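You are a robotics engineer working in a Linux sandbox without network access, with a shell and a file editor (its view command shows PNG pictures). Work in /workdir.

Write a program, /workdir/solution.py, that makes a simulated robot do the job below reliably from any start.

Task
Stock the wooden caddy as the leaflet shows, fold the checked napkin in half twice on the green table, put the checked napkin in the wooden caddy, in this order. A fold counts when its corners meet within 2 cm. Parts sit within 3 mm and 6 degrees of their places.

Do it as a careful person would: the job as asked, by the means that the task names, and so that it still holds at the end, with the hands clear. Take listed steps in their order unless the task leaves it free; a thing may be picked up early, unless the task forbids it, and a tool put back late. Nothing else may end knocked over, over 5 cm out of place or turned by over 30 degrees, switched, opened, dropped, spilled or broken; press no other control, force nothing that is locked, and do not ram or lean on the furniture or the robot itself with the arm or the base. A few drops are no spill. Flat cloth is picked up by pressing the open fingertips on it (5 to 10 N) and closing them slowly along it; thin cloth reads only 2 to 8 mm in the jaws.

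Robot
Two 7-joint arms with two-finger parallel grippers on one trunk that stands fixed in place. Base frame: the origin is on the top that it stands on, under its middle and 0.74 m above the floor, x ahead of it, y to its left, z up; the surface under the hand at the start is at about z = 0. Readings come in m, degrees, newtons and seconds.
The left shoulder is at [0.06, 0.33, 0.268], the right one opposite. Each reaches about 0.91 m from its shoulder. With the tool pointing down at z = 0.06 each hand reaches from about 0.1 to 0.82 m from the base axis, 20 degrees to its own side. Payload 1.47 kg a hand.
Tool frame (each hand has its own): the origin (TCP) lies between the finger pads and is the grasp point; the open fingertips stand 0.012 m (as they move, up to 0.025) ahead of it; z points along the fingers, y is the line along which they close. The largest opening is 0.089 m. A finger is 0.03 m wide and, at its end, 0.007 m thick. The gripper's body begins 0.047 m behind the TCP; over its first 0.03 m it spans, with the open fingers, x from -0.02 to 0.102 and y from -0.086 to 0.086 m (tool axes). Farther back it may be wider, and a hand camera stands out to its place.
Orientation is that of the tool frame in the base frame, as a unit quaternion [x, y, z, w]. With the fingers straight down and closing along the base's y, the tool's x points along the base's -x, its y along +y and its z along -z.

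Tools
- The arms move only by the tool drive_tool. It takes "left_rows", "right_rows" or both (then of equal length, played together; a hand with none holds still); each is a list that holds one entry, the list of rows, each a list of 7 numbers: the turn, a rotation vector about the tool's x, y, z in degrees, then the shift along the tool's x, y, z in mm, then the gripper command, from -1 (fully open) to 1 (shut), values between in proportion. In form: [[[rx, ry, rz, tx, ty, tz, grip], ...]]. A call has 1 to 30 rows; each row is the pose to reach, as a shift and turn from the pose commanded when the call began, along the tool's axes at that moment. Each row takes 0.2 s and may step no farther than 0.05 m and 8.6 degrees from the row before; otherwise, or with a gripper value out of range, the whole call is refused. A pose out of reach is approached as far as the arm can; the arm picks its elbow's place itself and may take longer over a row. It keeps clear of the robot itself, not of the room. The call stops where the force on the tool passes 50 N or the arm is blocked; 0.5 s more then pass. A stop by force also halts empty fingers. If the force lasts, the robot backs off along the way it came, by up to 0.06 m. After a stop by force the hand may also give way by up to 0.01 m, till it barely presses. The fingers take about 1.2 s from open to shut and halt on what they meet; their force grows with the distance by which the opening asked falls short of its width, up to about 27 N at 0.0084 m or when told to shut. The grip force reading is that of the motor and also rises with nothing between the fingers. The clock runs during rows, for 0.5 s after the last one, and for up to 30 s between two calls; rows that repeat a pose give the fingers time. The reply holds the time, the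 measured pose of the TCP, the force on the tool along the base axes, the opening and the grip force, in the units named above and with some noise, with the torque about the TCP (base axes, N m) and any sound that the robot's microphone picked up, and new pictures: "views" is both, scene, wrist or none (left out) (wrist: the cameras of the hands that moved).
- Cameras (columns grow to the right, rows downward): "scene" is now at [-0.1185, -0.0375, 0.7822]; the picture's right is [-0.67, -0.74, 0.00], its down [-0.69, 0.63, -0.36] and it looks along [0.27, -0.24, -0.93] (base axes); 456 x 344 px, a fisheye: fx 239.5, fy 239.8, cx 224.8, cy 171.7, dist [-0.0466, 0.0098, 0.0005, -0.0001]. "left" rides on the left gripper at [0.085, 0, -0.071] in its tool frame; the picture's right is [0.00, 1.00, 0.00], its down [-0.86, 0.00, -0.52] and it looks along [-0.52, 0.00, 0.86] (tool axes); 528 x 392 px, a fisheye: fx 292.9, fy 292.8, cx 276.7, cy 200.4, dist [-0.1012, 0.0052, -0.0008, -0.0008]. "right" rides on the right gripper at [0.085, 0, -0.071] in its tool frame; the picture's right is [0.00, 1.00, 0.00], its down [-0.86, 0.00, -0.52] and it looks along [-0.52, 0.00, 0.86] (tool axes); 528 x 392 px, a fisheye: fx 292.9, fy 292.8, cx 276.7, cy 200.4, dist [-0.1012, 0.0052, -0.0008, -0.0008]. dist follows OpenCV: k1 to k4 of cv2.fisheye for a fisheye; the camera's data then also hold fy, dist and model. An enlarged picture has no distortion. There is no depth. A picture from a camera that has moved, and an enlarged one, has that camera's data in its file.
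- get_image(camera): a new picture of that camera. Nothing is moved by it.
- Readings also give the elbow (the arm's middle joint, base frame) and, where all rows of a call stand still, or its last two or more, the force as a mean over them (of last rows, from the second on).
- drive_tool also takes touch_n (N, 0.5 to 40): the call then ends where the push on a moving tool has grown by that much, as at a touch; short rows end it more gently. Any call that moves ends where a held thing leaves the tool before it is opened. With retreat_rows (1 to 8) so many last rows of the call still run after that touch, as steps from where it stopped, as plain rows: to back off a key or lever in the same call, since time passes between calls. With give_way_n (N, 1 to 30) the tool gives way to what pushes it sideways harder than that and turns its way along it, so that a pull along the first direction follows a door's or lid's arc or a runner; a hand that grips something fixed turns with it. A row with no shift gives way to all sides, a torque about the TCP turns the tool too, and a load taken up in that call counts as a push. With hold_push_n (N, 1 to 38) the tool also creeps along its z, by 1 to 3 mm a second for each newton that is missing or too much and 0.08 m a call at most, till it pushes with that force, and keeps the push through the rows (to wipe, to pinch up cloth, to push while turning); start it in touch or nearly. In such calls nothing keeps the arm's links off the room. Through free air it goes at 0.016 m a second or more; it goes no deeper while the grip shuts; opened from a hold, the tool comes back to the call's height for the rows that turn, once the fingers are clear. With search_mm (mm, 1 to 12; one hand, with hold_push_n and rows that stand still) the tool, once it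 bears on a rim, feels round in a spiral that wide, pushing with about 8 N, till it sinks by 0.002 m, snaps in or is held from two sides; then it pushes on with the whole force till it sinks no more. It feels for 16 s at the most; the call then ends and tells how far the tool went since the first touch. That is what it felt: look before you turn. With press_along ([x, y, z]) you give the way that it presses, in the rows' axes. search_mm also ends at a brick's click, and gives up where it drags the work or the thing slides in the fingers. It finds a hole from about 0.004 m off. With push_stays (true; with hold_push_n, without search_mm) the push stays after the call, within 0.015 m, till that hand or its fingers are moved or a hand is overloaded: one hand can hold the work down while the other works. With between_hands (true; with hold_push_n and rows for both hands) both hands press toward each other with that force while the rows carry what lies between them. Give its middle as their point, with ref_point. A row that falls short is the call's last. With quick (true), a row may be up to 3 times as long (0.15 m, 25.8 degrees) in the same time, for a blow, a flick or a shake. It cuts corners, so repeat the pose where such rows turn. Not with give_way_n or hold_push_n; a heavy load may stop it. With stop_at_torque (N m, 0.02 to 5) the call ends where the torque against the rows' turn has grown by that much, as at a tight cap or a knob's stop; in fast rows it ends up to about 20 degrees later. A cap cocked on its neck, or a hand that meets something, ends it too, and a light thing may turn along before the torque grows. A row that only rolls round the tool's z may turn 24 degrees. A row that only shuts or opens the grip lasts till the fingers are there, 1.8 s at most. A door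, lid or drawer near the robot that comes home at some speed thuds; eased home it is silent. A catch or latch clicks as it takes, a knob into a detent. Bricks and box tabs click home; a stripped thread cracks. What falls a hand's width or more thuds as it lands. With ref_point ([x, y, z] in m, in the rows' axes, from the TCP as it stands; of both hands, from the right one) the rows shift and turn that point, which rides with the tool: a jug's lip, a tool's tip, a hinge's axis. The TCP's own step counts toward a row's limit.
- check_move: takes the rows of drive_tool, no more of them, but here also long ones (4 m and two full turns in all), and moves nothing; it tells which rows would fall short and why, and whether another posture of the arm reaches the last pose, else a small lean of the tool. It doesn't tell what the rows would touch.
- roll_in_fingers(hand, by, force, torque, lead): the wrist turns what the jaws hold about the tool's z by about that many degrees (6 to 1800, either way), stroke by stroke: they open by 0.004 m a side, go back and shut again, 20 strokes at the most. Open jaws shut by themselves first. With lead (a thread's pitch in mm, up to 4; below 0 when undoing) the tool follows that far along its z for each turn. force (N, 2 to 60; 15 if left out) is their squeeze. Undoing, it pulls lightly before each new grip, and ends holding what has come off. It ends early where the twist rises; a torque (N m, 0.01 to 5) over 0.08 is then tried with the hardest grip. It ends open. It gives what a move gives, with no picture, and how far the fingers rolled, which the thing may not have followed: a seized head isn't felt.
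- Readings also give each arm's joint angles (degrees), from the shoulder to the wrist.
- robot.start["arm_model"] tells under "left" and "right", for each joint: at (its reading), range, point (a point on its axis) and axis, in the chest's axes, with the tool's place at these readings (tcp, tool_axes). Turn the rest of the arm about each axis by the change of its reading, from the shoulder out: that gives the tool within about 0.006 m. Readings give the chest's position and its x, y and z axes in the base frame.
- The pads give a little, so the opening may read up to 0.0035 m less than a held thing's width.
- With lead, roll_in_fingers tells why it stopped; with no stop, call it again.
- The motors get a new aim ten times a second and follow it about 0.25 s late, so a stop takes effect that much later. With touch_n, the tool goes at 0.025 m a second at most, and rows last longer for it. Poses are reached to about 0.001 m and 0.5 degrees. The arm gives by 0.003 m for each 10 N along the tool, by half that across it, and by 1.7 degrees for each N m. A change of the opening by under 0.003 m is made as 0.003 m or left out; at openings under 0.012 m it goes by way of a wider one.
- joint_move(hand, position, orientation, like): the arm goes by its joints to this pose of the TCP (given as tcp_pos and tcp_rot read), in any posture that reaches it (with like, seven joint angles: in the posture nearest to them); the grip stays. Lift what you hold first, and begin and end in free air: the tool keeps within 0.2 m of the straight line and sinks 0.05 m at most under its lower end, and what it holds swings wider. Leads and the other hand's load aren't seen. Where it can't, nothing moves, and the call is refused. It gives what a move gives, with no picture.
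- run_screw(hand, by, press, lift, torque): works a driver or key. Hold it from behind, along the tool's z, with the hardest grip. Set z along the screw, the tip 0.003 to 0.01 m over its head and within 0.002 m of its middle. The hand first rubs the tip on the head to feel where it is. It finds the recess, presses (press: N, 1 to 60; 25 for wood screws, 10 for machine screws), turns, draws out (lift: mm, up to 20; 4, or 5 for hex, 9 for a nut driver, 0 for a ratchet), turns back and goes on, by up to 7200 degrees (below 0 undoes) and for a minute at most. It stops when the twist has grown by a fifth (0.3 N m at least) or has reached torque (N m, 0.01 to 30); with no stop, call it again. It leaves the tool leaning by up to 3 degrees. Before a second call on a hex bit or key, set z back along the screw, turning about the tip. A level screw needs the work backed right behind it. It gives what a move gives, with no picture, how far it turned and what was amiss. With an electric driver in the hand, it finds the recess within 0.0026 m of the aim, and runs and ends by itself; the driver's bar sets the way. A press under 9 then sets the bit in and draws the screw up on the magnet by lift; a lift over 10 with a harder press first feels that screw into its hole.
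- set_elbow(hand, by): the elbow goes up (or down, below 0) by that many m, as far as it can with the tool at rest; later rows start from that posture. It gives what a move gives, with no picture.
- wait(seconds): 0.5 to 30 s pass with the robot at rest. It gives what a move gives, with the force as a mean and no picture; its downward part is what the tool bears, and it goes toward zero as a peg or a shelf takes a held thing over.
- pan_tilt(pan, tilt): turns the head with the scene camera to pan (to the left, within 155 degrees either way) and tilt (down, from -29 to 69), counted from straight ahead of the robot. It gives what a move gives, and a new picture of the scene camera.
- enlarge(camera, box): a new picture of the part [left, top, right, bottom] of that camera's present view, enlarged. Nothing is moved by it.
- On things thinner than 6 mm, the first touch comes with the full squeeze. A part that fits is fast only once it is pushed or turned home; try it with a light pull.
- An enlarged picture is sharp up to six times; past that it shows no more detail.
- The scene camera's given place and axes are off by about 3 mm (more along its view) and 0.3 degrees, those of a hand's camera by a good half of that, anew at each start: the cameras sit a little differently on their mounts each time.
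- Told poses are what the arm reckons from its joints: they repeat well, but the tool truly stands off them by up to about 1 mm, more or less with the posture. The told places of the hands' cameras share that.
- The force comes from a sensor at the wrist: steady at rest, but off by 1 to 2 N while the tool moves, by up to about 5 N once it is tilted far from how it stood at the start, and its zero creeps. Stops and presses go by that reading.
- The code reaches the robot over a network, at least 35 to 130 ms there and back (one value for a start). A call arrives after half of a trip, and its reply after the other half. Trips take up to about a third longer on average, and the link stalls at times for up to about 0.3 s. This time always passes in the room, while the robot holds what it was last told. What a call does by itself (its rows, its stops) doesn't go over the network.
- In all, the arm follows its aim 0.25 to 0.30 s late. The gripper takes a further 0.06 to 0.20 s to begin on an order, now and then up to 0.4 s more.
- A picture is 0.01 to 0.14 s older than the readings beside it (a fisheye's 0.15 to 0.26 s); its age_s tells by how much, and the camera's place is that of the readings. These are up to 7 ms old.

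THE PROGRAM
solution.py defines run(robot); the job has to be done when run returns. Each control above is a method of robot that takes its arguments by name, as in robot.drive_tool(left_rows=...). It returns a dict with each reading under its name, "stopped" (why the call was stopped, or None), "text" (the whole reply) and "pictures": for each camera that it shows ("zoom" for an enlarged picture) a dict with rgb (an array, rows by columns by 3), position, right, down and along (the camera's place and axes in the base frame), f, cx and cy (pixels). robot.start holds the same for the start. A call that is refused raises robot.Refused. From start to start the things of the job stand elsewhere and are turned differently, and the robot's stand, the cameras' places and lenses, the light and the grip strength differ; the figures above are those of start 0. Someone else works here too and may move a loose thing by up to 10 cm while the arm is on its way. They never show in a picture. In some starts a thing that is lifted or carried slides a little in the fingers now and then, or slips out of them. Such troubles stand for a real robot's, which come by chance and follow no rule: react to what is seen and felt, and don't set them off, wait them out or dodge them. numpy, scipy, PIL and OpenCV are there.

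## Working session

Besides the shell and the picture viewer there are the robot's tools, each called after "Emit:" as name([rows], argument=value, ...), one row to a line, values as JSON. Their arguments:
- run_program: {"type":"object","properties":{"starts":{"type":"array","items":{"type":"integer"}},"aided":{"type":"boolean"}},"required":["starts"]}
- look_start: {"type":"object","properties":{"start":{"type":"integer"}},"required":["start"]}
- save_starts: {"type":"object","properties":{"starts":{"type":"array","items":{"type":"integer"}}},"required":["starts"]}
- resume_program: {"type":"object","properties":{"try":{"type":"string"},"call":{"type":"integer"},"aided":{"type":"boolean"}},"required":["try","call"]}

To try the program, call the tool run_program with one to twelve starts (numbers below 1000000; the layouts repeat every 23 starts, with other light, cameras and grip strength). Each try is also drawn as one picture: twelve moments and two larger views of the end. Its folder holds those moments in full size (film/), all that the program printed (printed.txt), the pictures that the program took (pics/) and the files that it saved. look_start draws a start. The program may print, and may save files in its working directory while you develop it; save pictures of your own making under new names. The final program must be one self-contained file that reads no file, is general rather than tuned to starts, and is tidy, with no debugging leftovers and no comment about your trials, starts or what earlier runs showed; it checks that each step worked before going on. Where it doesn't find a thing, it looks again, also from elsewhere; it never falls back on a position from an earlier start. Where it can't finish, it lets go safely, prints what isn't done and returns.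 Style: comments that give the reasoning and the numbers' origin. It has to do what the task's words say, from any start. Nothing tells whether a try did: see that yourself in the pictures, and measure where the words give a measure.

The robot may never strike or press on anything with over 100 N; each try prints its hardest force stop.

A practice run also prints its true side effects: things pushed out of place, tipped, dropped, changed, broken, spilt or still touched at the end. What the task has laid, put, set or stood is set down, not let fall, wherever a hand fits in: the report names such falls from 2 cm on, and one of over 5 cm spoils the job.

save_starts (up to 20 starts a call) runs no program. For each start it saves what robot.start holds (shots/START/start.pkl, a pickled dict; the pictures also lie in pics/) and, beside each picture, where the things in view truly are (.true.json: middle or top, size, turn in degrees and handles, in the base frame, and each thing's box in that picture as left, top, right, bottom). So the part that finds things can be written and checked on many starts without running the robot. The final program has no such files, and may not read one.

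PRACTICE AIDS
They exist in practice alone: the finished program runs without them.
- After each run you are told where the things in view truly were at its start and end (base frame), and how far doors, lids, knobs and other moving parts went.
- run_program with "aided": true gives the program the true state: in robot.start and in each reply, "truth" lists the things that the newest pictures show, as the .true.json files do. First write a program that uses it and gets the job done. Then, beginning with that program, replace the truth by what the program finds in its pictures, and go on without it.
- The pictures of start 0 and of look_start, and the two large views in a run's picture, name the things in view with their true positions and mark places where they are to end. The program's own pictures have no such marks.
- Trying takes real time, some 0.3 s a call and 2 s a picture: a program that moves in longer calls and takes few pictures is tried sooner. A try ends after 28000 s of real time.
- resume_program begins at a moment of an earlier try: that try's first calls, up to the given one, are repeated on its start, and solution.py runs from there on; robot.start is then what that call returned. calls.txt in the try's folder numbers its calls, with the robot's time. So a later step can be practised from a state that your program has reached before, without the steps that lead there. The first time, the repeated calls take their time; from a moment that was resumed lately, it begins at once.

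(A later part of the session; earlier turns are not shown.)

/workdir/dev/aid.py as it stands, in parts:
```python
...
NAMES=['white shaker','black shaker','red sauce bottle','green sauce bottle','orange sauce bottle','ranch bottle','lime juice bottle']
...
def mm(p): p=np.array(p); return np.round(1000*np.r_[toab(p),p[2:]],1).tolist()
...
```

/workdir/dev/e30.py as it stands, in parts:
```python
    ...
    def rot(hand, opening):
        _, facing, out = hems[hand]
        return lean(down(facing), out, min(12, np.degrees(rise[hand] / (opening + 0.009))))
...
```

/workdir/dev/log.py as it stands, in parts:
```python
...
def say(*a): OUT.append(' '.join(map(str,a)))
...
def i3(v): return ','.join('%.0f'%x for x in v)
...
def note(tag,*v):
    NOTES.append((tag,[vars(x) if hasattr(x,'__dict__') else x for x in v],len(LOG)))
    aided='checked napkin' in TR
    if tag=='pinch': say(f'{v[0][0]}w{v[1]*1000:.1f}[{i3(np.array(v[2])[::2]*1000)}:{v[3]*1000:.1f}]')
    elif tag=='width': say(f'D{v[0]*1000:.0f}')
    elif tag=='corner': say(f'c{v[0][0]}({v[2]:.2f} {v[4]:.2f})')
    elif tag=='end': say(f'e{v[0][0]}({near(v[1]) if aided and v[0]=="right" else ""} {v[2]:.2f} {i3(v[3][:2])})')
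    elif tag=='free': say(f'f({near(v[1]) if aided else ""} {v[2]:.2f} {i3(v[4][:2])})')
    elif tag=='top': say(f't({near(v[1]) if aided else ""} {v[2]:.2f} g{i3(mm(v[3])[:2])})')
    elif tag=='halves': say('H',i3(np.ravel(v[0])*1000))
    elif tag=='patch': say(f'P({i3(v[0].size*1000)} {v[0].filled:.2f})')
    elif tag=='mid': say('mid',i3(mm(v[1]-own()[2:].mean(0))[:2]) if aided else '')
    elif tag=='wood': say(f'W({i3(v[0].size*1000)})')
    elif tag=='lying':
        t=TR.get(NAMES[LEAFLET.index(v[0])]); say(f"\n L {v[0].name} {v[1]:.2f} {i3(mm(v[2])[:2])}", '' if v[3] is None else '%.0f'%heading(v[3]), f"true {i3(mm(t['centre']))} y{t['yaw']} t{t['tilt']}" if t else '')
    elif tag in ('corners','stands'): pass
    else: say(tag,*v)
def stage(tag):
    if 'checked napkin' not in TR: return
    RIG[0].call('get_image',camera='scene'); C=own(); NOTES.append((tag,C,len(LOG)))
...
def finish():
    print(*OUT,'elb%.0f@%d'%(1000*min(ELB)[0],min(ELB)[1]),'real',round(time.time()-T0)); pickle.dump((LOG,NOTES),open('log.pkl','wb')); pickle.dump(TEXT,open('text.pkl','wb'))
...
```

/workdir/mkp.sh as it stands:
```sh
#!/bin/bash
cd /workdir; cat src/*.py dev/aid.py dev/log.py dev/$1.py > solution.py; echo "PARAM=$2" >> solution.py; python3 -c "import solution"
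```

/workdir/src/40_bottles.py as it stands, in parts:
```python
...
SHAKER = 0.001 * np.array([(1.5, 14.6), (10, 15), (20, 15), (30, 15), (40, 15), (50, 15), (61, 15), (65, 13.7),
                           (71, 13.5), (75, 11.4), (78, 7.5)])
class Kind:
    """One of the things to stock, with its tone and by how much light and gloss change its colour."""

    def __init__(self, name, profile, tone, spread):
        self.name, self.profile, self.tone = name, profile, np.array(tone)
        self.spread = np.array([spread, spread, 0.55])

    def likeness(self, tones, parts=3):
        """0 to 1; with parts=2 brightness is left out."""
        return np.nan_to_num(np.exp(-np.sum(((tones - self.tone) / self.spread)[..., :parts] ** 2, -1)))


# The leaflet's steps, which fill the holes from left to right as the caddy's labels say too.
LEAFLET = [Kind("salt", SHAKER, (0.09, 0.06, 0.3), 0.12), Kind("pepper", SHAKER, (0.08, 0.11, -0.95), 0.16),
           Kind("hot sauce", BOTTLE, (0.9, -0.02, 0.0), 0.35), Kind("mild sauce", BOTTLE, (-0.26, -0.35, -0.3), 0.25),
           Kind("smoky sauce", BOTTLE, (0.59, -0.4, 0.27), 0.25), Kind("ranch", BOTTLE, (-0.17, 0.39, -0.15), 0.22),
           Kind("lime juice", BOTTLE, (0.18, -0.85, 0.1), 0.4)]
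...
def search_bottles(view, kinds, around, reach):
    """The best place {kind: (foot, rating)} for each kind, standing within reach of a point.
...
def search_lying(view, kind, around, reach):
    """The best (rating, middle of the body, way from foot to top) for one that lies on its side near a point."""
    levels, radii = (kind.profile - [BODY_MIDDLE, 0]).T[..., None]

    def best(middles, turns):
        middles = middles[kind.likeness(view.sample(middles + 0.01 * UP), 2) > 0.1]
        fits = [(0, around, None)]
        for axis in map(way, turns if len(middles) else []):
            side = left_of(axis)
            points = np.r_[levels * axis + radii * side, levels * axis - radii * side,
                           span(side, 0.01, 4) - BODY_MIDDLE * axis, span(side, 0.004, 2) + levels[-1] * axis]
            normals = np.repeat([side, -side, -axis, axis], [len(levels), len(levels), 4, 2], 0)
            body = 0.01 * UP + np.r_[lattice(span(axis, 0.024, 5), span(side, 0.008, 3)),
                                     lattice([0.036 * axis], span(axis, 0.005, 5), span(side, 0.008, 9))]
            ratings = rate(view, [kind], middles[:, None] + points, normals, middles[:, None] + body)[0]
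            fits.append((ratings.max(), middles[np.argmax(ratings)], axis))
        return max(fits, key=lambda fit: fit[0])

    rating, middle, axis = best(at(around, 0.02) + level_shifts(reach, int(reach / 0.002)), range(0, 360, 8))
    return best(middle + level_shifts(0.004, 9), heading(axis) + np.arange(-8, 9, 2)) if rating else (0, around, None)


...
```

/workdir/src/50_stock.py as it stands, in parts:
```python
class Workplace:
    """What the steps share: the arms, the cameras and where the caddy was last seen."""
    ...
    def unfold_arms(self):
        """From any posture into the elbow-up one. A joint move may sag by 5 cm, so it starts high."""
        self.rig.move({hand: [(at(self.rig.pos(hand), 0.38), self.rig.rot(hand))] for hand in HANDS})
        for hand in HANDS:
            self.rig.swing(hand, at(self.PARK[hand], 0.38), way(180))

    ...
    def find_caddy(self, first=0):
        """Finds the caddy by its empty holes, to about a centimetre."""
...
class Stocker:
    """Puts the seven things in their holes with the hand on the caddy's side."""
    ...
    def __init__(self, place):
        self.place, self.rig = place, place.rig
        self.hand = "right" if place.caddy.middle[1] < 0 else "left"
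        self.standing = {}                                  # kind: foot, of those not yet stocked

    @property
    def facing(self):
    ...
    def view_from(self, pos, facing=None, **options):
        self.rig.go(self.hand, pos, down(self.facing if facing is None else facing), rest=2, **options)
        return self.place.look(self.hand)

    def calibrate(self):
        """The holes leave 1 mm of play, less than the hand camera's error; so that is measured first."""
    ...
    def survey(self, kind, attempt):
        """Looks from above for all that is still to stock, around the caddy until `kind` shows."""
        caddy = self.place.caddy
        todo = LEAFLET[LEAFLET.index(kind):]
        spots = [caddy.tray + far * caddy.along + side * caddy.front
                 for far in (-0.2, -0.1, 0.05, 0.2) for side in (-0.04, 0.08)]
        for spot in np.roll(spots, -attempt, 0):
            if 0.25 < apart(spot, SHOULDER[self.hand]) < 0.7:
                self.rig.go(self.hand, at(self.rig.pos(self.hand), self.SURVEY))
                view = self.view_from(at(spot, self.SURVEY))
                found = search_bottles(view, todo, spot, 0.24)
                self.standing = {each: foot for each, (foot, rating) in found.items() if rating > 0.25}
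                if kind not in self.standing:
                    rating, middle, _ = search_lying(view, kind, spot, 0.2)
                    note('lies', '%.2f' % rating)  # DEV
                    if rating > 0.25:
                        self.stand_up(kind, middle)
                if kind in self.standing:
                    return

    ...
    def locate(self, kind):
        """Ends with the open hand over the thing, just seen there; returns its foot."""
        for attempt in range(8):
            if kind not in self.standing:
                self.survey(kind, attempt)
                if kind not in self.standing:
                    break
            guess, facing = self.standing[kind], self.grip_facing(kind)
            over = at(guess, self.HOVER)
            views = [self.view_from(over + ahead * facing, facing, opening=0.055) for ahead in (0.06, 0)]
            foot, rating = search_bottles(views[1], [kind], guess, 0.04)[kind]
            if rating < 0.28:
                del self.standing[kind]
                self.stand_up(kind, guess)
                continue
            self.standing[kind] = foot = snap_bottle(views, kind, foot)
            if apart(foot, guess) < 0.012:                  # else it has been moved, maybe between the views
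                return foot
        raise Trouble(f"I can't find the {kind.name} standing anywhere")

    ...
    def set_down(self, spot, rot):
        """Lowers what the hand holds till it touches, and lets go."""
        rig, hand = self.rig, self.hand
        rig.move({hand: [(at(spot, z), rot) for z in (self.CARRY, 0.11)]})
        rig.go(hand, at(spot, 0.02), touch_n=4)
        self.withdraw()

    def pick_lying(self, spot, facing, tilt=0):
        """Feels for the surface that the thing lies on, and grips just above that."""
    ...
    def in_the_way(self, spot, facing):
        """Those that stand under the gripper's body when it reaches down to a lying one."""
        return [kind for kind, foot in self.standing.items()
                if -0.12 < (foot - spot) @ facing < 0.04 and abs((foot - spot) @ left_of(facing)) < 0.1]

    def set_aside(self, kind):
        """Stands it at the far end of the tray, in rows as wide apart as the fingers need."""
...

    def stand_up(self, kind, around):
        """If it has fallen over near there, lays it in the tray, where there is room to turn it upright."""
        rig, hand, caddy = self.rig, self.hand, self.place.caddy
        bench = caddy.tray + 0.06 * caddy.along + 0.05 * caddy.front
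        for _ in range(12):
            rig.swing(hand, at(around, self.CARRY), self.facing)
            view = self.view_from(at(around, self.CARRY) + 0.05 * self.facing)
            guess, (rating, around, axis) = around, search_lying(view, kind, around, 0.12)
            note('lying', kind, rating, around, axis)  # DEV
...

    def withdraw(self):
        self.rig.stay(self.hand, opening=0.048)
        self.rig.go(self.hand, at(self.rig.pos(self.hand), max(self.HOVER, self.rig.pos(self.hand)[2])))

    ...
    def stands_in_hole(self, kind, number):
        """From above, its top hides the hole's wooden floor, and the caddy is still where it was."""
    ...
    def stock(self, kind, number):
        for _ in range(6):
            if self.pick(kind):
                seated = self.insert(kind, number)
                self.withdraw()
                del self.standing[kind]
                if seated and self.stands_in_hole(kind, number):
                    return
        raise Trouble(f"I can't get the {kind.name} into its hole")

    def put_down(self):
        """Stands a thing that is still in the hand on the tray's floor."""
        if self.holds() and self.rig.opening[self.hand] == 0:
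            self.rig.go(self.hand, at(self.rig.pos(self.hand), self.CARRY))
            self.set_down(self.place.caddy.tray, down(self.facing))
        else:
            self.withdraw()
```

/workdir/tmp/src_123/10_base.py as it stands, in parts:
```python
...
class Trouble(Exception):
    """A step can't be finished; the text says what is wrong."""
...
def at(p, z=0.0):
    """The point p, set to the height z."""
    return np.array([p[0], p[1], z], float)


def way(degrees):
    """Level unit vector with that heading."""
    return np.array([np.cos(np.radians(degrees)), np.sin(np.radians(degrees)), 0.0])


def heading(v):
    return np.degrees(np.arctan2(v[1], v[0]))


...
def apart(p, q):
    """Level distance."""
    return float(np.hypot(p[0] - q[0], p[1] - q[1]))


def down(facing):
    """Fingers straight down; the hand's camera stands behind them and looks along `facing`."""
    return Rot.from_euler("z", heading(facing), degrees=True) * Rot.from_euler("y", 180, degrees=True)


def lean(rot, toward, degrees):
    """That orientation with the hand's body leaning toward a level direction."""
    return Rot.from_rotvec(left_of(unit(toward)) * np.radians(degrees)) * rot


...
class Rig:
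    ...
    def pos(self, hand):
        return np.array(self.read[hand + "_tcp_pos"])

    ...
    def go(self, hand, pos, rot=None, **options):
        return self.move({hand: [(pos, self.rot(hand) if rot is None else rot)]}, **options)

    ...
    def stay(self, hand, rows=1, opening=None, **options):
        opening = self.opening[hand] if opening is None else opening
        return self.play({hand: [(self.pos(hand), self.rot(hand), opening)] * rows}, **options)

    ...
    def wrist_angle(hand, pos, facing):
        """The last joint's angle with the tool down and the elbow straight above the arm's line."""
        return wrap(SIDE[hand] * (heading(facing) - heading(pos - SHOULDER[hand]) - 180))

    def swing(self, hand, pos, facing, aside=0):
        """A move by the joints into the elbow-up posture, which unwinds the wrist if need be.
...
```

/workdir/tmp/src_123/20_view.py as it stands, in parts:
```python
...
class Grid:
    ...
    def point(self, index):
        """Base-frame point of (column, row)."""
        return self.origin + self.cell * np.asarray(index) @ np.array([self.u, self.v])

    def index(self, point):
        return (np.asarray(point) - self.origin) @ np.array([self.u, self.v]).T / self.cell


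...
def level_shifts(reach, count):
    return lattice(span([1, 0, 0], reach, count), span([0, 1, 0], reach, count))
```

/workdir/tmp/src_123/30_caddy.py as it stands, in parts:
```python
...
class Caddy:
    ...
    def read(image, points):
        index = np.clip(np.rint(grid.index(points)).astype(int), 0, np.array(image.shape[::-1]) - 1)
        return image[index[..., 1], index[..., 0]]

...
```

```bash
cd /workdir && python3 - <<'EOF'
import re
p='src/40_bottles.py'; s=open(p).read()
s=s.replace('''    """One of the things to stock, with its tone and by how much light and gloss change its colour."""

    def __init__(self, name, profile, tone, spread):
        self.name, self.profile, self.tone = name, profile, np.array(tone)
''','''    """One of the things to stock, with its tone and by how much light and gloss change its colour.

    `least` is a rating that its surroundings don't reach; it is higher for the dull shakers."""

    def __init__(self, name, profile, tone, spread, least=0.14):
        self.name, self.profile, self.tone, self.least = name, profile, np.array(tone), least
''')
s=s.replace('''LEAFLET = [Kind("salt", SHAKER, (0.09, 0.06, 0.3), 0.12), Kind("pepper", SHAKER, (0.08, 0.11, -0.95), 0.16),
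           Kind("hot sauce"''','''LEAFLET = [Kind("salt", SHAKER, (0.09, 0.06, 0.3), 0.12, 0.3), Kind("pepper", SHAKER, (0.08, 0.11, -0.95), 0.16, 0.22),
           Kind("hot sauce"''')
s=s.replace('''    """The best (rating, middle of the body, way from foot to top) for one that lies on its side near a point."""''',
'''    """(Middle of the body, way from foot to top) of one that lies on its side near a point, or None."""''')
s=s.replace('''    return best(middle + level_shifts(0.004, 9), heading(axis) + np.arange(-8, 9, 2)) if rating else (0, around, None)
''','''    if rating:
        rating, middle, axis = best(middle + level_shifts(0.004, 9), heading(axis) + np.arange(-8, 9, 2))
        note('lying', kind, rating, middle, axis, search_bottles(view, [kind], middle, 0.06)[kind][1])  # DEV
        if rating > max(kind.least + 0.1, search_bottles(view, [kind], middle, 0.06)[kind][1]):
            return middle, axis
    return None
''')
open(p,'w').write(s)
p='src/50_stock.py'; s=open(p).read()
s=s.replace('''        self.standing = {}                                  # kind: foot, of those not yet stocked
''','''        self.standing = {}                                  # kind: foot, of those not yet stocked
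        self.fumbled = False                                # from then on, things may have fallen over
''')
s=s.replace('''                if kind not in self.standing:
                    rating, middle, _ = search_lying(view, kind, spot, 0.2)
                    note('lies', '%.2f' % rating)  # DEV
                    if rating > 0.25:
                        self.stand_up(kind, middle)
                if kind in self.standing:
''','''                if kind not in self.standing:
                    self.stand_up(kind, view, spot, 0.2)
                if kind in self.standing:
''')
s=s.replace('''            foot, rating = search_bottles(views[1], [kind], guess, 0.04)[kind]
            if rating < 0.28:
                del self.standing[kind]
                self.stand_up(kind, guess)
                continue
''','''            if self.stand_up(kind, views[0], guess, 0.1):
                continue
            foot, rating = search_bottles(views[1], [kind], guess, 0.04)[kind]
            note('rated', kind, rating)  # DEV
            if rating < kind.least:
                del self.standing[kind]
                continue
''')
a=s.index('    def stand_up('); b=s.index('    def withdraw(')
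s=s[:a]+'''    def stand_up(self, kind, view, around, reach):
        """If it shows fallen over near there, lays it in the tray, where there is room to turn it upright.

        Tells whether the hand has left its place for that."""
        rig, hand, caddy = self.rig, self.hand, self.place.caddy
        lying = self.fumbled and search_lying(view, kind, around, reach)
        if not lying:
            return False
        bench, around = caddy.tray + 0.06 * caddy.along + 0.05 * caddy.front, lying[0]
        for _ in range(12):
            rig.swing(hand, at(around, self.CARRY), self.facing)
            lying = search_lying(self.view_from(at(around, self.CARRY) + 0.05 * self.facing), kind, around, 0.1)
            if not lying:
                return True
            self.standing.pop(kind, None)
            guess, (around, axis) = around, lying
            if apart(around, guess) > 0.02:                 # seen aslant, it may as well be a standing one
                continue
            if apart(around, bench) < 0.03 and axis @ caddy.front < -0.9:
                # Half of the quarter turn goes to each side, and the high grip keeps the camera off the floor.
                if self.pick_lying(around + 0.022 * axis, axis, 45):
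                    spot = bench - 0.09 * caddy.front
                    self.set_down(spot, lean(down(axis), -axis, 45))
                    rig.go(hand, at(spot, self.CARRY), down(axis))
                    self.standing[kind] = spot + 0.015 * axis
                    return True
                continue
            sign = min((1, -1), key=lambda sign: (abs(rig.wrist_angle(hand, around, sign * axis)) > 165,
                                                  len(self.in_the_way(around, sign * axis))))
            blocking = self.in_the_way(around, sign * axis)
            if blocking:
                self.set_aside(blocking[0])
            elif self.pick_lying(around, sign * axis):
                around = bench
                rig.swing(hand, at(bench, self.CARRY), -sign * caddy.front)
                self.set_down(bench, down(-sign * caddy.front))
        raise Trouble(f"the {kind.name} has fallen over, and I can't stand it up")

'''+s[b:]
s=s.replace('''                if seated and self.stands_in_hole(kind, number):
                    return
''','''                if seated and self.stands_in_hole(kind, number):
                    return
            self.fumbled = True
''')
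open(p,'w').write(s)
p='dev/log.py'; s=open(p).read()
a=s.index("    elif tag=='lying':"); b=s.index("    elif tag in ('corners'")
s=s[:a]+'''    elif tag=='lying':
        t=TR.get(NAMES[LEAFLET.index(v[0])]); say(f"\\n L {v[0].name[:4]} {v[1]:.2f}/{v[4]:.2f} {i3(mm(v[2])[:2])}", '%.0f'%heading(v[3]), f"[{i3(mm(t['centre']))} t{t['tilt']}]" if t else '') if v[1]>0.2 else 0
    elif tag=='rated':
        if v[1]<0.3: say(f'R{v[0].name[:4]}{v[1]:.2f}')
'''+s[b:]
open(p,'w').write(s)
EOF
cat > dev/e32.py <<'EOF'

def run(robot):
    try:
        w=Workplace(robot); rig=w.rig
        seed=int(abs(robot.start['pictures']['scene']['rgb'].astype(float).sum()))
        rng=np.random.default_rng(seed); K=PARAM['kinds'][rng.integers(len(PARAM['kinds']))]; turn=rng.uniform(0,360)
        w.unfold_arms(); w.find_caddy(); s=Stocker(w); s.calibrate()
        lift=s.lift; cur=[None]; done=[0]
        def bad():
            ok=lift()
            if ok and cur[0]==K and not done[0]:
                done[0]=1; say('DROP',K,'%.0f'%turn,len(TEXT))
                rig.go('right',at(rig.pos('right'),0.15),lean(rig.rot('right'),way(turn),PARAM['tilt'])); rig.stay('right',opening=0.05)
                rig.go('right',at(rig.pos('right'),0.205),down(s.facing)); return False
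            return ok
        s.lift=bad
        for n,k in enumerate(LEAFLET):
            cur[0]=n; s.stock(k,n); say('IN%d@%d'%(n,len(TEXT)))
    except Trouble as e: say('TROUBLE',e); s.put_down()
    except Exception: say(traceback.format_exc()[-600:])
    finish()
EOF
./mkp.sh e32 "dict(kinds=[0,1,2,3,4,5,6],tilt=12)"
```

```text
(no output)
```

Emit:
run_program(starts=[188,189,190,191,192,193,194,195,196,197], aided=true)

```text
start 188: the program ran to its end; ended at 304 s after 186 calls; force stops 0; side effects: none; picture: runs/136_start188/film.png
truly, at the start (base frame, m): white shaker middle [0.717, -0.297, 0.048], turned 135.0 degrees; black shaker middle [0.674, -0.419, 0.048], turned 135.0 degrees; red sauce bottle middle [0.552, -0.462, 0.055], turned 135.0 degrees; green sauce bottle middle [0.729, -0.364, 0.055], turned 135.0 degrees; orange sauce bottle middle [0.607, -0.407, 0.055], turned 135.0 degrees; ranch bottle middle [0.662, -0.352, 0.055], turned 135.0 degrees; lime juice bottle middle [0.619, -0.474, 0.055], turned 135.0 degrees; checked napkin middle [0.194, 0.027, 0.014], its own corners [[0.247, 0.031, 0.001], [0.231, -0.055, 0.004], [0.12, -0.092, 0.001], [0.168, 0.155, 0.001]], 35% lying open; green table top [0.214, -0.26, 0.0], turned 135.0 degrees; wooden caddy top [0.508, -0.227, 0.006], turned 135.0 degrees; wooden caddy middle [0.486, -0.249, 0.015], turned 135.0 degrees; bottle board middle [0.654, -0.399, 0.004], turned 135.0 degrees; table caddy leaflet middle [0.186, -0.633, 0.133], turned 132.0 degrees
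truly, at the end (base frame, m): white shaker middle [0.48, -0.425, 0.048], turned 134.0 degrees; black shaker middle [0.452, -0.397, 0.048], turned 135.0 degrees; red sauce bottle middle [0.422, -0.368, 0.055], turned 135.0 degrees; green sauce bottle middle [0.395, -0.341, 0.055], turned 135.0 degrees; orange sauce bottle middle [0.366, -0.312, 0.055], turned 135.0 degrees; ranch bottle middle [0.337, -0.283, 0.055], turned 102.0 degrees; lime juice bottle middle [0.309, -0.256, 0.055], turned 135.0 degrees; checked napkin middle [0.194, 0.027, 0.014], its own corners [[0.247, 0.031, 0.001], [0.231, -0.055, 0.004], [0.12, -0.092, 0.001], [0.168, 0.155, 0.001]], 35% lying open; green table top [0.214, -0.26, 0.0], turned 135.0 degrees; wooden caddy top [0.508, -0.227, 0.006], turned 135.0 degrees; wooden caddy middle [0.486, -0.249, 0.015], turned 135.0 degrees; bottle board middle [0.654, -0.399, 0.004], turned 135.0 degrees; table caddy leaflet middle [0.186, -0.633, 0.133], turned 132.0 degrees; soup bowl middle [0.368, 0.679, 0.194], turned -135.0 degrees
IN0@33 search IN1@52 IN2@70 short@71 IN3@88 IN4@106 DROP 5 46 114 
 L ranc 0.57/0.37 -722,153 -130 [-723,142,23 t90] 
 L ranc 0.62/0.34 -722,155 -130 [-723,142,23 t90] 
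 L ranc 0.66/0.31 -464,250 -134 [-462,236,21 t90] Rranc0.19 search IN5@168 IN6@186 elb-339@178 real 396

start 189: the program ran to its end; ended at 231 s after 160 calls; force stops 0; side effects: none; picture: runs/136_start189/film.png
truly, at the start (base frame, m): white shaker middle [0.717, -0.297, 0.048], turned 135.0 degrees; black shaker middle [0.674, -0.419, 0.048], turned 135.0 degrees; red sauce bottle middle [0.552, -0.462, 0.055], turned 135.0 degrees; green sauce bottle middle [0.729, -0.364, 0.055], turned 135.0 degrees; orange sauce bottle middle [0.607, -0.407, 0.055], turned 135.0 degrees; ranch bottle middle [0.662, -0.352, 0.055], turned 135.0 degrees; lime juice bottle middle [0.619, -0.474, 0.055], turned 135.0 degrees; checked napkin middle [0.194, 0.027, 0.014], its own corners [[0.247, 0.031, 0.001], [0.231, -0.055, 0.004], [0.12, -0.092, 0.001], [0.168, 0.155, 0.001]], 35% lying open; green table top [0.214, -0.26, 0.0], turned 135.0 degrees; wooden caddy top [0.508, -0.227, 0.006], turned 135.0 degrees; table caddy leaflet middle [0.249, -0.62, 0.133], turned 119.0 degrees; wooden caddy middle [0.486, -0.249, 0.015], turned 135.0 degrees; bottle board middle [0.654, -0.399, 0.004], turned 135.0 degrees
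truly, at the end (base frame, m): white shaker middle [0.48, -0.426, 0.048], turned 134.0 degrees; black shaker middle [0.452, -0.398, 0.048], turned 135.0 degrees; red sauce bottle middle [0.423, -0.368, 0.055], turned 135.0 degrees; green sauce bottle middle [0.394, -0.34, 0.055], turned 135.0 degrees; orange sauce bottle middle [0.366, -0.312, 0.055], turned 129.0 degrees; ranch bottle middle [0.337, -0.284, 0.055], turned 135.0 degrees; lime juice bottle middle [0.309, -0.256, 0.055], turned 136.0 degrees; checked napkin middle [0.194, 0.027, 0.014], its own corners [[0.247, 0.031, 0.001], [0.231, -0.055, 0.004], [0.12, -0.092, 0.001], [0.168, 0.155, 0.001]], 35% lying open; green table top [0.214, -0.26, 0.0], turned 135.0 degrees; wooden caddy top [0.508, -0.227, 0.006], turned 135.0 degrees; wooden caddy middle [0.486, -0.249, 0.015], turned 135.0 degrees; table caddy leaflet middle [0.249, -0.62, 0.133], turned 119.0 degrees; bottle board middle [0.654, -0.399, 0.004], turned 135.0 degrees; soup bowl middle [0.368, 0.679, 0.194], turned -135.0 degrees
IN0@41 IN1@59 IN2@77 short@78 IN3@95 DROP 4 258 103 IN4@124 IN5@142 IN6@160 elb-326@152 real 313

start 190: the program ran to its end; ended at 367 s after 225 calls; force stops 0; side effects: none; picture: runs/136_start190/film.png
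truly, at the start (base frame, m): white shaker middle [0.717, -0.297, 0.048], turned 135.0 degrees; black shaker middle [0.674, -0.419, 0.048], turned 135.0 degrees; red sauce bottle middle [0.552, -0.462, 0.055], turned 135.0 degrees; green sauce bottle middle [0.729, -0.364, 0.055], turned 135.0 degrees; orange sauce bottle middle [0.607, -0.407, 0.055], turned 135.0 degrees; ranch bottle middle [0.662, -0.352, 0.055], turned 135.0 degrees; lime juice bottle middle [0.619, -0.474, 0.055], turned 135.0 degrees; checked napkin middle [0.194, 0.027, 0.014], its own corners [[0.247, 0.031, 0.001], [0.231, -0.055, 0.004], [0.12, -0.092, 0.001], [0.168, 0.155, 0.001]], 35% lying open; green table top [0.214, -0.26, 0.0], turned 135.0 degrees; wooden caddy top [0.508, -0.227, 0.006], turned 135.0 degrees; table caddy leaflet middle [0.313, -0.635, 0.133], turned 128.0 degrees; wooden caddy middle [0.486, -0.249, 0.015], turned 135.0 degrees; bottle board middle [0.654, -0.399, 0.004], turned 135.0 degrees
truly, at the end (base frame, m): white shaker middle [0.476, -0.424, 0.048], turned 128.0 degrees; black shaker middle [0.449, -0.395, 0.048], turned 134.0 degrees; red sauce bottle middle [0.42, -0.367, 0.055], turned 135.0 degrees; green sauce bottle middle [0.391, -0.338, 0.055], turned 136.0 degrees; orange sauce bottle middle [0.571, -0.468, 0.023], turned 152.0 degrees; ranch bottle middle [0.662, -0.352, 0.055], turned 135.0 degrees; lime juice bottle middle [0.619, -0.474, 0.055], turned 135.0 degrees; checked napkin middle [0.194, 0.027, 0.014], its own corners [[0.247, 0.031, 0.001], [0.231, -0.055, 0.004], [0.12, -0.092, 0.001], [0.168, 0.155, 0.001]], 35% lying open; green table top [0.214, -0.26, 0.0], turned 135.0 degrees; wooden caddy top [0.506, -0.226,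 0.006], turned 135.0 degrees; bottle board middle [0.654, -0.399, 0.004], turned 135.0 degrees; wooden caddy middle [0.484, -0.248, 0.015], turned 135.0 degrees; table caddy leaflet middle [0.313, -0.635, 0.133], turned 128.0 degrees; soup bowl middle [0.368, 0.679, 0.194], turned -135.0 degrees
STOP stopped in row 4 (right hand): the held thing left the tool; the comma 
 L salt 0.25/0.47 -701,288 -18 [-719,296,48 t0] IN0@43 
 L pepp 0.27/0.28 -781,153 38 [-773,180,48 t0] search IN1@62 IN2@80 short@81 search IN3@99 DROP 4 44 107 
 L smok 0.30/0.28 -735,85 -122 [-735,73,23 t90] 
 L smok 0.22/0.19 -741,59 56 [-735,73,23 t90] 
 L smok 0.30/0.22 -735,86 -122 [-735,73,23 t90] 
 L smok 0.30/0.20 -732,85 -116 [-735,73,23 t90] 
 L smok 0.21/0.20 -743,62 64 [-735,73,23 t90] 
 L smok 0.31/0.23 -735,85 -122 [-735,73,23 t90] 
 L smok 0.24/0.17 -741,60 56 [-735,73,23 t90] 
 L smok 0.21/0.21 -750,62 66 [-735,73,23 t90] 
 L smok 0.20/0.21 -405,69 -88 [-735,73,23 t90] 
 L smok 0.22/0.18 -402,66 -90 [-735,73,23 t90] 
 L smok 0.24/0.21 -423,23 -48 [-735,73,23 t90] 
 L smok 0.32/0.16 -734,87 -122 [-735,73,23 t90] 
 L smok 0.21/0.22 -744,61 62 [-735,73,23 t90] Rsmok0.08 
 L smok 0.21/0.17 -441,32 -44 [-735,73,23 t90] 
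 L smok 0.23/0.20 -429,27 -56 [-735,73,23 t90] 
 L smok 0.33/0.15 -735,84 -122 [-735,73,23 t90] 
 L smok 0.22/0.21 -745,60 62 [-735,73,23 t90] 
 L smok 0.21/0.17 -744,60 62 [-735,73,23 t90] Rsmok0.05 
 L smok 0.23/0.20 -437,25 142 [-735,73,23 t90] 
 L smok 0.36/0.18 -735,86 -122 [-735,73,23 t90] 
 L smok 0.20/0.16 -740,61 56 [-735,73,23 t90] 
 L smok 0.23/0.23 -738,86 -126 [-735,73,23 t90] Rsmok0.06 
 L smok 0.34/0.16 -736,85 -122 [-735,73,23 t90] 
 L smok 0.23/0.17 -737,85 -126 [-735,73,23 t90] 
 L smok 0.21/0.19 -740,59 54 [-735,73,23 t90] Rsmok0.05 TROUBLE I can't find the smoky sauce standing anywhere elb-266@10 real 519

start 191: the program ran to its end; ended at 226 s after 162 calls; force stops 0; side effects: none; picture: runs/136_start191/film.png
truly, at the start (base frame, m): white shaker middle [0.717, -0.297, 0.048], turned 135.0 degrees; black shaker middle [0.674, -0.419, 0.048], turned 135.0 degrees; red sauce bottle middle [0.552, -0.462, 0.055], turned 135.0 degrees; green sauce bottle middle [0.729, -0.364, 0.055], turned 135.0 degrees; orange sauce bottle middle [0.607, -0.407, 0.055], turned 135.0 degrees; ranch bottle middle [0.662, -0.352, 0.055], turned 135.0 degrees; lime juice bottle middle [0.619, -0.474, 0.055], turned 135.0 degrees; checked napkin middle [0.194, 0.027, 0.014], its own corners [[0.247, 0.031, 0.001], [0.231, -0.055, 0.004], [0.12, -0.092, 0.001], [0.168, 0.155, 0.001]], 35% lying open; green table top [0.214, -0.26, 0.0], turned 135.0 degrees; wooden caddy top [0.508, -0.227, 0.006], turned 135.0 degrees; table caddy leaflet middle [0.298, -0.668, 0.133], turned 149.0 degrees; wooden caddy middle [0.486, -0.249, 0.015], turned 135.0 degrees; bottle board middle [0.654, -0.399, 0.004], turned 135.0 degrees
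truly, at the end (base frame, m): white shaker middle [0.479, -0.426, 0.048], turned 134.0 degrees; black shaker middle [0.451, -0.397, 0.048], turned 137.0 degrees; red sauce bottle middle [0.422, -0.37, 0.055], turned 134.0 degrees; green sauce bottle middle [0.394, -0.34, 0.055], turned 134.0 degrees; orange sauce bottle middle [0.581, -0.473, 0.023], turned 152.0 degrees; ranch bottle middle [0.662, -0.352, 0.055], turned 135.0 degrees; lime juice bottle middle [0.619, -0.474, 0.055], turned 135.0 degrees; checked napkin middle [0.194, 0.027, 0.014], its own corners [[0.247, 0.031, 0.001], [0.231, -0.055, 0.004], [0.12, -0.092, 0.001], [0.168, 0.155, 0.001]], 35% lying open; green table top [0.214, -0.26, 0.0], turned 135.0 degrees; wooden caddy top [0.508, -0.227, 0.006], turned 135.0 degrees; wooden caddy middle [0.486, -0.249, 0.015], turned 135.0 degrees; bottle board middle [0.654, -0.399, 0.004], turned 135.0 degrees; table caddy leaflet middle [0.298, -0.668, 0.133], turned 149.0 degrees; soup bowl middle [0.368, 0.679, 0.194], turned -135.0 degrees
IN0@33 IN1@51 search IN2@70 short@71 IN3@88 DROP 4 120 96 Rsmok0.11 Rsmok0.06 Rsmok0.18 Rsmok0.16 
 L smok 0.26/0.05 -748,61 60 [-745,76,23 t90] 
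 L smok 0.22/0.17 -760,62 66 [-745,76,23 t90] Rsmok0.16 Rsmok0.21 Rsmok0.17 Rsmok0.20 Rsmok0.21 
 L smok 0.21/0.20 -578,52 172 [-745,76,23 t90] Rsmok0.22 Rsmok0.24 TROUBLE I can't find the smoky sauce standing anywhere elb-269@10 real 290

start 192: the program ran to its end; ended at 371 s after 238 calls; force stops 0; side effects: none; picture: runs/136_start192/film.png
truly, at the start (base frame, m): white shaker middle [0.717, -0.297, 0.048], turned 135.0 degrees; black shaker middle [0.674, -0.419, 0.048], turned 135.0 degrees; red sauce bottle middle [0.552, -0.462, 0.055], turned 135.0 degrees; green sauce bottle middle [0.729, -0.364, 0.055], turned 135.0 degrees; orange sauce bottle middle [0.607, -0.407, 0.055], turned 135.0 degrees; ranch bottle middle [0.662, -0.352, 0.055], turned 135.0 degrees; lime juice bottle middle [0.619, -0.474, 0.055], turned 135.0 degrees; checked napkin middle [0.194, 0.027, 0.014], its own corners [[0.247, 0.031, 0.001], [0.231, -0.055, 0.004], [0.12, -0.092, 0.001], [0.168, 0.155, 0.001]], 35% lying open; green table top [0.214, -0.26, 0.0], turned 135.0 degrees; wooden caddy top [0.508, -0.227, 0.006], turned 135.0 degrees; table caddy leaflet middle [0.309, -0.598, 0.133], turned 115.0 degrees; wooden caddy middle [0.486, -0.249, 0.015], turned 135.0 degrees
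truly, at the end (base frame, m): white shaker middle [0.478, -0.425, 0.048], turned 135.0 degrees; black shaker middle [0.45, -0.397, 0.048], turned 129.0 degrees; red sauce bottle middle [0.423, -0.368, 0.055], turned 132.0 degrees; green sauce bottle middle [0.395, -0.341, 0.055], turned 134.0 degrees; orange sauce bottle middle [0.366, -0.311, 0.055], turned 134.0 degrees; ranch bottle middle [0.338, -0.284, 0.055], turned 118.0 degrees; lime juice bottle middle [0.665, -0.527, 0.015], turned 45.0 degrees; checked napkin middle [0.194, 0.027, 0.014], its own corners [[0.247, 0.031, 0.001], [0.231, -0.055, 0.004], [0.12, -0.092, 0.001], [0.168, 0.155, 0.001]], 35% lying open; green table top [0.214, -0.26, 0.0], turned 135.0 degrees; wooden caddy top [0.508, -0.227, 0.006], turned 135.0 degrees; bottle board middle [0.654, -0.399, 0.004], turned 135.0 degrees; wooden caddy middle [0.486, -0.249, 0.015], turned 135.0 degrees; table caddy leaflet middle [0.309, -0.598, 0.133], turned 115.0 degrees; soup bowl middle [0.368, 0.679, 0.194], turned -135.0 degrees
IN0@33 STOP stopped in row 4 (right hand): the held thing left the tool; the comma IN1@61 IN2@79 short@80 IN3@97 IN4@115 STOP stopped in row 4 (right hand): the held thing left the tool; the comma 
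 L ranc 0.45/0.33 -726,176 -118 [-731,164,23 t90] 
 L ranc 0.50/0.28 -726,176 -118 [-731,164,23 t90] 
 L ranc 0.54/0.28 -462,250 -136 [-461,235,21 t90] Rranc0.21 search IN5@176 DROP 6 119 184 
 L lime 0.43/0.47 -827,96 -42 [-843,98,15 t90] 
 L lime 0.49/0.68 -827,96 -44 [-843,98,15 t90] 
 L lime 0.48/0.53 -827,97 -44 [-843,98,15 t90] 
 L lime 0.48/0.66 -827,97 -44 [-843,98,15 t90] 
 L lime 0.47/0.54 -826,96 -44 [-843,98,15 t90] 
 L lime 0.48/0.67 -827,96 -44 [-843,98,15 t90] TROUBLE I can't get the lime juice into its hole elb-315@167 real 465

start 193: the program ran to its end; ended at 432 s after 204 calls; force stops 0; side effects: none; picture: runs/136_start193/film.png
truly, at the start (base frame, m): white shaker middle [0.717, -0.297, 0.048], turned 135.0 degrees; black shaker middle [0.674, -0.419, 0.048], turned 135.0 degrees; red sauce bottle middle [0.552, -0.462, 0.055], turned 135.0 degrees; green sauce bottle middle [0.729, -0.364, 0.055], turned 135.0 degrees; orange sauce bottle middle [0.607, -0.407, 0.055], turned 135.0 degrees; ranch bottle middle [0.662, -0.352, 0.055], turned 135.0 degrees; lime juice bottle middle [0.619, -0.474, 0.055], turned 135.0 degrees; checked napkin middle [0.194, 0.027, 0.014], its own corners [[0.247, 0.031, 0.001], [0.231, -0.055, 0.004], [0.12, -0.092, 0.001], [0.168, 0.155, 0.001]], 35% lying open; green table top [0.214, -0.26, 0.0], turned 135.0 degrees; wooden caddy top [0.508, -0.227, 0.006], turned 135.0 degrees; table caddy leaflet middle [0.329, -0.606, 0.133], turned 120.0 degrees; wooden caddy middle [0.486, -0.249, 0.015], turned 135.0 degrees; bottle board middle [0.654, -0.399, 0.004], turned 135.0 degrees
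truly, at the end (base frame, m): white shaker middle [0.493, -0.151, 0.021], turned 135.0 degrees; black shaker middle [0.674, -0.419, 0.048], turned 135.0 degrees; red sauce bottle middle [0.552, -0.462, 0.055], turned 135.0 degrees; green sauce bottle middle [0.729, -0.364, 0.055], turned 135.0 degrees; orange sauce bottle middle [0.607, -0.407, 0.055], turned 135.0 degrees; ranch bottle middle [0.662, -0.352, 0.055], turned 135.0 degrees; lime juice bottle middle [0.619, -0.474, 0.055], turned 135.0 degrees; checked napkin middle [0.194, 0.027, 0.014], its own corners [[0.247, 0.031, 0.001], [0.231, -0.055, 0.004], [0.12, -0.092, 0.001], [0.168, 0.155, 0.001]], 35% lying open; green table top [0.214, -0.26, 0.0], turned 135.0 degrees; wooden caddy top [0.508, -0.227, 0.006], turned 135.0 degrees; wooden caddy middle [0.486, -0.249, 0.015], turned 135.0 degrees; bottle board middle [0.654, -0.399, 0.004], turned 135.0 degrees; soup bowl middle [0.368, 0.679, 0.194], turned -135.0 degrees
DROP 0 321 23 
 L salt 0.38/0.47 -709,292 134 [-672,294,35 t69] 
 L salt 0.78/0.62 -669,294 -48 [-672,294,35 t69] 
 L salt 0.75/0.62 -670,294 -48 [-672,294,35 t69] 
 L salt 0.64/0.29 -454,243 44 [-455,252,21 t90] 
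 L salt 0.64/0.36 -454,235 42 [-456,241,21 t90] 
 L salt 0.66/0.29 -455,235 46 [-455,245,21 t90] 
 L salt 0.64/0.34 -454,236 44 [-455,242,21 t90] 
 L salt 0.66/0.32 -454,233 44 [-455,245,21 t90] 
 L salt 0.65/0.34 -454,234 44 [-455,240,21 t90] 
 L salt 0.67/0.30 -455,233 46 [-455,244,21 t90] 
 L salt 0.66/0.37 -454,234 44 [-455,240,21 t90] 
 L salt 0.63/0.30 -455,233 46 [-455,243,21 t90] 
 L salt 0.65/0.37 -453,234 44 [-455,240,21 t90] 
 L salt 0.66/0.31 -455,235 46 [-455,245,21 t90] TROUBLE the salt has fallen over, and I can't stand it up elb-267@13 real 513

start 194: the program ran to its end; ended at 199 s after 157 calls; force stops 0; side effects: none; picture: runs/136_start194/film.png
truly, at the start (base frame, m): white shaker middle [0.717, -0.297, 0.048], turned 135.0 degrees; black shaker middle [0.674, -0.419, 0.048], turned 135.0 degrees; red sauce bottle middle [0.552, -0.462, 0.055], turned 135.0 degrees; green sauce bottle middle [0.729, -0.364, 0.055], turned 135.0 degrees; orange sauce bottle middle [0.607, -0.407, 0.055], turned 135.0 degrees; ranch bottle middle [0.662, -0.352, 0.055], turned 135.0 degrees; lime juice bottle middle [0.619, -0.474, 0.055], turned 135.0 degrees; checked napkin middle [0.194, 0.027, 0.014], its own corners [[0.247, 0.031, 0.001], [0.231, -0.056, 0.004], [0.12, -0.092, 0.001], [0.168, 0.155, 0.001]], 35% lying open; green table top [0.214, -0.26, 0.0], turned 135.0 degrees; wooden caddy top [0.508, -0.227, 0.006], turned 135.0 degrees; table caddy leaflet middle [0.296, -0.539, 0.133], turned 148.0 degrees; wooden caddy middle [0.486, -0.249, 0.015], turned 135.0 degrees; bottle board middle [0.654, -0.4, 0.004], turned 135.0 degrees
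truly, at the end (base frame, m): white shaker middle [0.479, -0.425, 0.048], turned 134.0 degrees; black shaker middle [0.451, -0.396, 0.048], turned 135.0 degrees; red sauce bottle middle [0.423, -0.368, 0.055], turned 134.0 degrees; green sauce bottle middle [0.394, -0.341, 0.055], turned 135.0 degrees; orange sauce bottle middle [0.679, -0.421, 0.023], turned 78.0 degrees; ranch bottle middle [0.662, -0.352, 0.055], turned 135.0 degrees; lime juice bottle middle [0.619, -0.474, 0.055], turned 135.0 degrees; checked napkin middle [0.194, 0.027, 0.014], its own corners [[0.247, 0.031, 0.001], [0.231, -0.056, 0.004], [0.12, -0.092, 0.001], [0.168, 0.155, 0.001]], 35% lying open; green table top [0.214, -0.26, 0.0], turned 135.0 degrees; wooden caddy top [0.508, -0.227, 0.006], turned 135.0 degrees; bottle board middle [0.654, -0.399, 0.004], turned 135.0 degrees; wooden caddy middle [0.486, -0.249, 0.015], turned 135.0 degrees; soup bowl middle [0.368, 0.679, 0.194], turned -135.0 degrees; table caddy leaflet middle [0.296, -0.539, 0.133], turned 148.0 degrees
IN0@33 search IN1@52 IN2@70 short@71 IN3@88 DROP 4 150 96 
 L smok 0.45/0.28 -769,176 -10 [-778,182,23 t90] 
 L smok 0.38/0.47 -767,175 -10 [-778,182,23 t90] 
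 L smok 0.46/0.28 -767,174 -10 [-778,182,23 t90] 
 L smok 0.39/0.45 -767,174 -12 [-778,182,23 t90] 
 L smok 0.42/0.28 -768,176 -10 [-778,182,23 t90] 
 L smok 0.35/0.60 -765,173 -12 [-778,182,23 t90] 
 L smok 0.43/0.26 -766,174 -10 [-778,182,23 t90] 
 L smok 0.39/0.46 -765,173 -12 [-778,182,23 t90] 
 L smok 0.42/0.26 -770,176 -10 [-778,182,23 t90] 
 L smok 0.31/0.60 -756,171 -12 [-778,182,23 t90] 
 L smok 0.45/0.30 -769,175 -10 [-778,182,23 t90] 
 L smok 0.40/0.61 -767,174 -12 [-778,182,23 t90] 
 L smok 0.49/0.27 -767,174 -10 [-778,182,23 t90] 
 L smok 0.38/0.49 -764,173 -14 [-778,182,23 t90] 
 L smok 0.47/0.30 -767,174 -10 [-778,182,23 t90] 
 L smok 0.40/0.51 -764,174 -14 [-778,182,23 t90] TROUBLE I can't find the smoky sauce standing anywhere elb-273@13 real 266

start 195: the program ran to its end; ended at 239 s after 158 calls; force stops 0; side effects: none; picture: runs/136_start195/film.png
truly, at the start (base frame, m): white shaker middle [0.717, -0.297, 0.048], turned 135.0 degrees; black shaker middle [0.674, -0.419, 0.048], turned 135.0 degrees; red sauce bottle middle [0.552, -0.462, 0.055], turned 135.0 degrees; green sauce bottle middle [0.729, -0.364, 0.055], turned 135.0 degrees; orange sauce bottle middle [0.607, -0.407, 0.055], turned 135.0 degrees; ranch bottle middle [0.662, -0.352, 0.055], turned 135.0 degrees; lime juice bottle middle [0.619, -0.474, 0.055], turned 135.0 degrees; checked napkin middle [0.194, 0.027, 0.014], its own corners [[0.247, 0.031, 0.001], [0.231, -0.055, 0.004], [0.12, -0.092, 0.001], [0.168, 0.155, 0.001]], 35% lying open; green table top [0.214, -0.26, 0.0], turned 135.0 degrees; wooden caddy top [0.508, -0.227, 0.006], turned 135.0 degrees; table caddy leaflet middle [0.293, -0.552, 0.133], turned 147.0 degrees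; wooden caddy middle [0.486, -0.249, 0.015], turned 135.0 degrees; bottle board middle [0.654, -0.399, 0.004], turned 135.0 degrees
truly, at the end (base frame, m): white shaker middle [0.474, -0.427, 0.048], turned 134.0 degrees; black shaker middle [0.446, -0.399, 0.048], turned 134.0 degrees; red sauce bottle middle [0.417, -0.371, 0.055], turned 136.0 degrees; green sauce bottle middle [0.391, -0.342, 0.055], turned 134.0 degrees; orange sauce bottle middle [0.363, -0.313, 0.055], turned 128.0 degrees; ranch bottle middle [0.333, -0.285, 0.055], turned 135.0 degrees; lime juice bottle middle [0.306, -0.256, 0.055], turned 134.0 degrees; checked napkin middle [0.194, 0.027, 0.014], its own corners [[0.247, 0.031, 0.001], [0.231, -0.055, 0.004], [0.12, -0.092, 0.001], [0.168, 0.155, 0.001]], 35% lying open; green table top [0.214, -0.26, 0.0], turned 135.0 degrees; wooden caddy top [0.505, -0.23, 0.006], turned 134.0 degrees; wooden caddy middle [0.483, -0.251, 0.015], turned 134.0 degrees; table caddy leaflet middle [0.293, -0.552, 0.133], turned 147.0 degrees; bottle board middle [0.654, -0.399, 0.004], turned 135.0 degrees; soup bowl middle [0.368, 0.679, 0.194], turned -135.0 degrees
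IN0@33 search IN1@52 search IN2@71 short@72 IN3@89 DROP 4 146 97 IN4@122 IN5@140 IN6@158 elb-329@150 real 325

start 196: the program ran to its end; ended at 223 s after 152 calls; force stops 0; side effects: none; picture: runs/136_start196/film.png
truly, at the start (base frame, m): white shaker middle [0.717, -0.297, 0.048], turned 135.0 degrees; black shaker middle [0.674, -0.419, 0.048], turned 135.0 degrees; red sauce bottle middle [0.552, -0.462, 0.055], turned 135.0 degrees; green sauce bottle middle [0.729, -0.364, 0.055], turned 135.0 degrees; orange sauce bottle middle [0.607, -0.407, 0.055], turned 135.0 degrees; ranch bottle middle [0.662, -0.352, 0.055], turned 135.0 degrees; lime juice bottle middle [0.619, -0.474, 0.055], turned 135.0 degrees; checked napkin middle [0.194, 0.027, 0.014], its own corners [[0.247, 0.031, 0.001], [0.231, -0.055, 0.004], [0.12, -0.092, 0.001], [0.168, 0.155, 0.001]], 35% lying open; green table top [0.214, -0.26, 0.0], turned 135.0 degrees; wooden caddy top [0.508, -0.227, 0.006], turned 135.0 degrees; table caddy leaflet middle [0.359, -0.606, 0.133], turned 116.0 degrees; wooden caddy middle [0.486, -0.249, 0.015], turned 135.0 degrees; bottle board middle [0.654, -0.399, 0.004], turned 135.0 degrees
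truly, at the end (base frame, m): white shaker middle [0.479, -0.425, 0.048], turned 135.0 degrees; black shaker middle [0.45, -0.398, 0.048], turned 122.0 degrees; red sauce bottle middle [0.422, -0.369, 0.055], turned 135.0 degrees; green sauce bottle middle [0.395, -0.341, 0.055], turned 135.0 degrees; orange sauce bottle middle [0.366, -0.313, 0.055], turned 135.0 degrees; ranch bottle middle [0.338, -0.284, 0.055], turned 135.0 degrees; lime juice bottle middle [0.31, -0.256, 0.055], turned 135.0 degrees; checked napkin middle [0.194, 0.027, 0.014], its own corners [[0.247, 0.031, 0.001], [0.231, -0.055, 0.004], [0.12, -0.092, 0.001], [0.168, 0.155, 0.001]], 35% lying open; green table top [0.214, -0.26, 0.0], turned 135.0 degrees; wooden caddy top [0.508, -0.227, 0.006], turned 135.0 degrees; wooden caddy middle [0.486, -0.249, 0.015], turned 135.0 degrees; table caddy leaflet middle [0.359, -0.606, 0.133], turned 116.0 degrees; bottle board middle [0.654, -0.399, 0.004], turned 135.0 degrees; soup bowl middle [0.368, 0.679, 0.194], turned -135.0 degrees
IN0@33 DROP 1 207 41 
 L pepp 0.26/0.33 -775,237 -140 [-776,186,48 t0] IN1@62 IN2@80 short@81 IN3@98 IN4@116 IN5@134 IN6@152 elb-322@144 real 292

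start 197: the program ran to its end; ended at 248 s after 157 calls; force stops 0; side effects: none; picture: runs/136_start197/film.png
truly, at the start (base frame, m): white shaker middle [0.717, -0.297, 0.048], turned 135.0 degrees; black shaker middle [0.674, -0.419, 0.048], turned 135.0 degrees; red sauce bottle middle [0.552, -0.462, 0.055], turned 135.0 degrees; green sauce bottle middle [0.729, -0.364, 0.055], turned 135.0 degrees; orange sauce bottle middle [0.607, -0.407, 0.055], turned 135.0 degrees; ranch bottle middle [0.662, -0.352, 0.055], turned 135.0 degrees; lime juice bottle middle [0.619, -0.474, 0.055], turned 135.0 degrees; checked napkin middle [0.194, 0.027, 0.014], its own corners [[0.247, 0.031, 0.001], [0.231, -0.055, 0.004], [0.12, -0.092, 0.001], [0.168, 0.155, 0.001]], 35% lying open; green table top [0.214, -0.26, 0.0], turned 135.0 degrees; wooden caddy top [0.508, -0.227, 0.006], turned 135.0 degrees; table caddy leaflet middle [0.33, -0.631, 0.133], turned 139.0 degrees; wooden caddy middle [0.486, -0.249, 0.015], turned 135.0 degrees; bottle board middle [0.654, -0.399, 0.004], turned 135.0 degrees
truly, at the end (base frame, m): white shaker middle [0.477, -0.424, 0.048], turned 130.0 degrees; black shaker middle [0.449, -0.397, 0.048], turned 135.0 degrees; red sauce bottle middle [0.421, -0.368, 0.055], turned 134.0 degrees; green sauce bottle middle [0.392, -0.341, 0.055], turned 135.0 degrees; orange sauce bottle middle [0.364, -0.311, 0.055], turned 134.0 degrees; ranch bottle middle [0.336, -0.284, 0.055], turned 121.0 degrees; lime juice bottle middle [0.308, -0.256, 0.055], turned 135.0 degrees; checked napkin middle [0.194, 0.027, 0.014], its own corners [[0.247, 0.031, 0.001], [0.231, -0.055, 0.004], [0.12, -0.092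, 0.001], [0.168, 0.155, 0.001]], 35% lying open; green table top [0.214, -0.26, 0.0], turned 135.0 degrees; wooden caddy top [0.506, -0.226, 0.006], turned 135.0 degrees; wooden caddy middle [0.484, -0.248, 0.015], turned 135.0 degrees; table caddy leaflet middle [0.33, -0.631, 0.133], turned 139.0 degrees; bottle board middle [0.654, -0.399, 0.004], turned 135.0 degrees; soup bowl middle [0.368, 0.679, 0.194], turned -135.0 degrees
IN0@33 IN1@51 IN2@69 short@70 IN3@87 IN4@105 DROP 5 355 113 IN5@138 search IN6@157 elb-329@148 real 335
```

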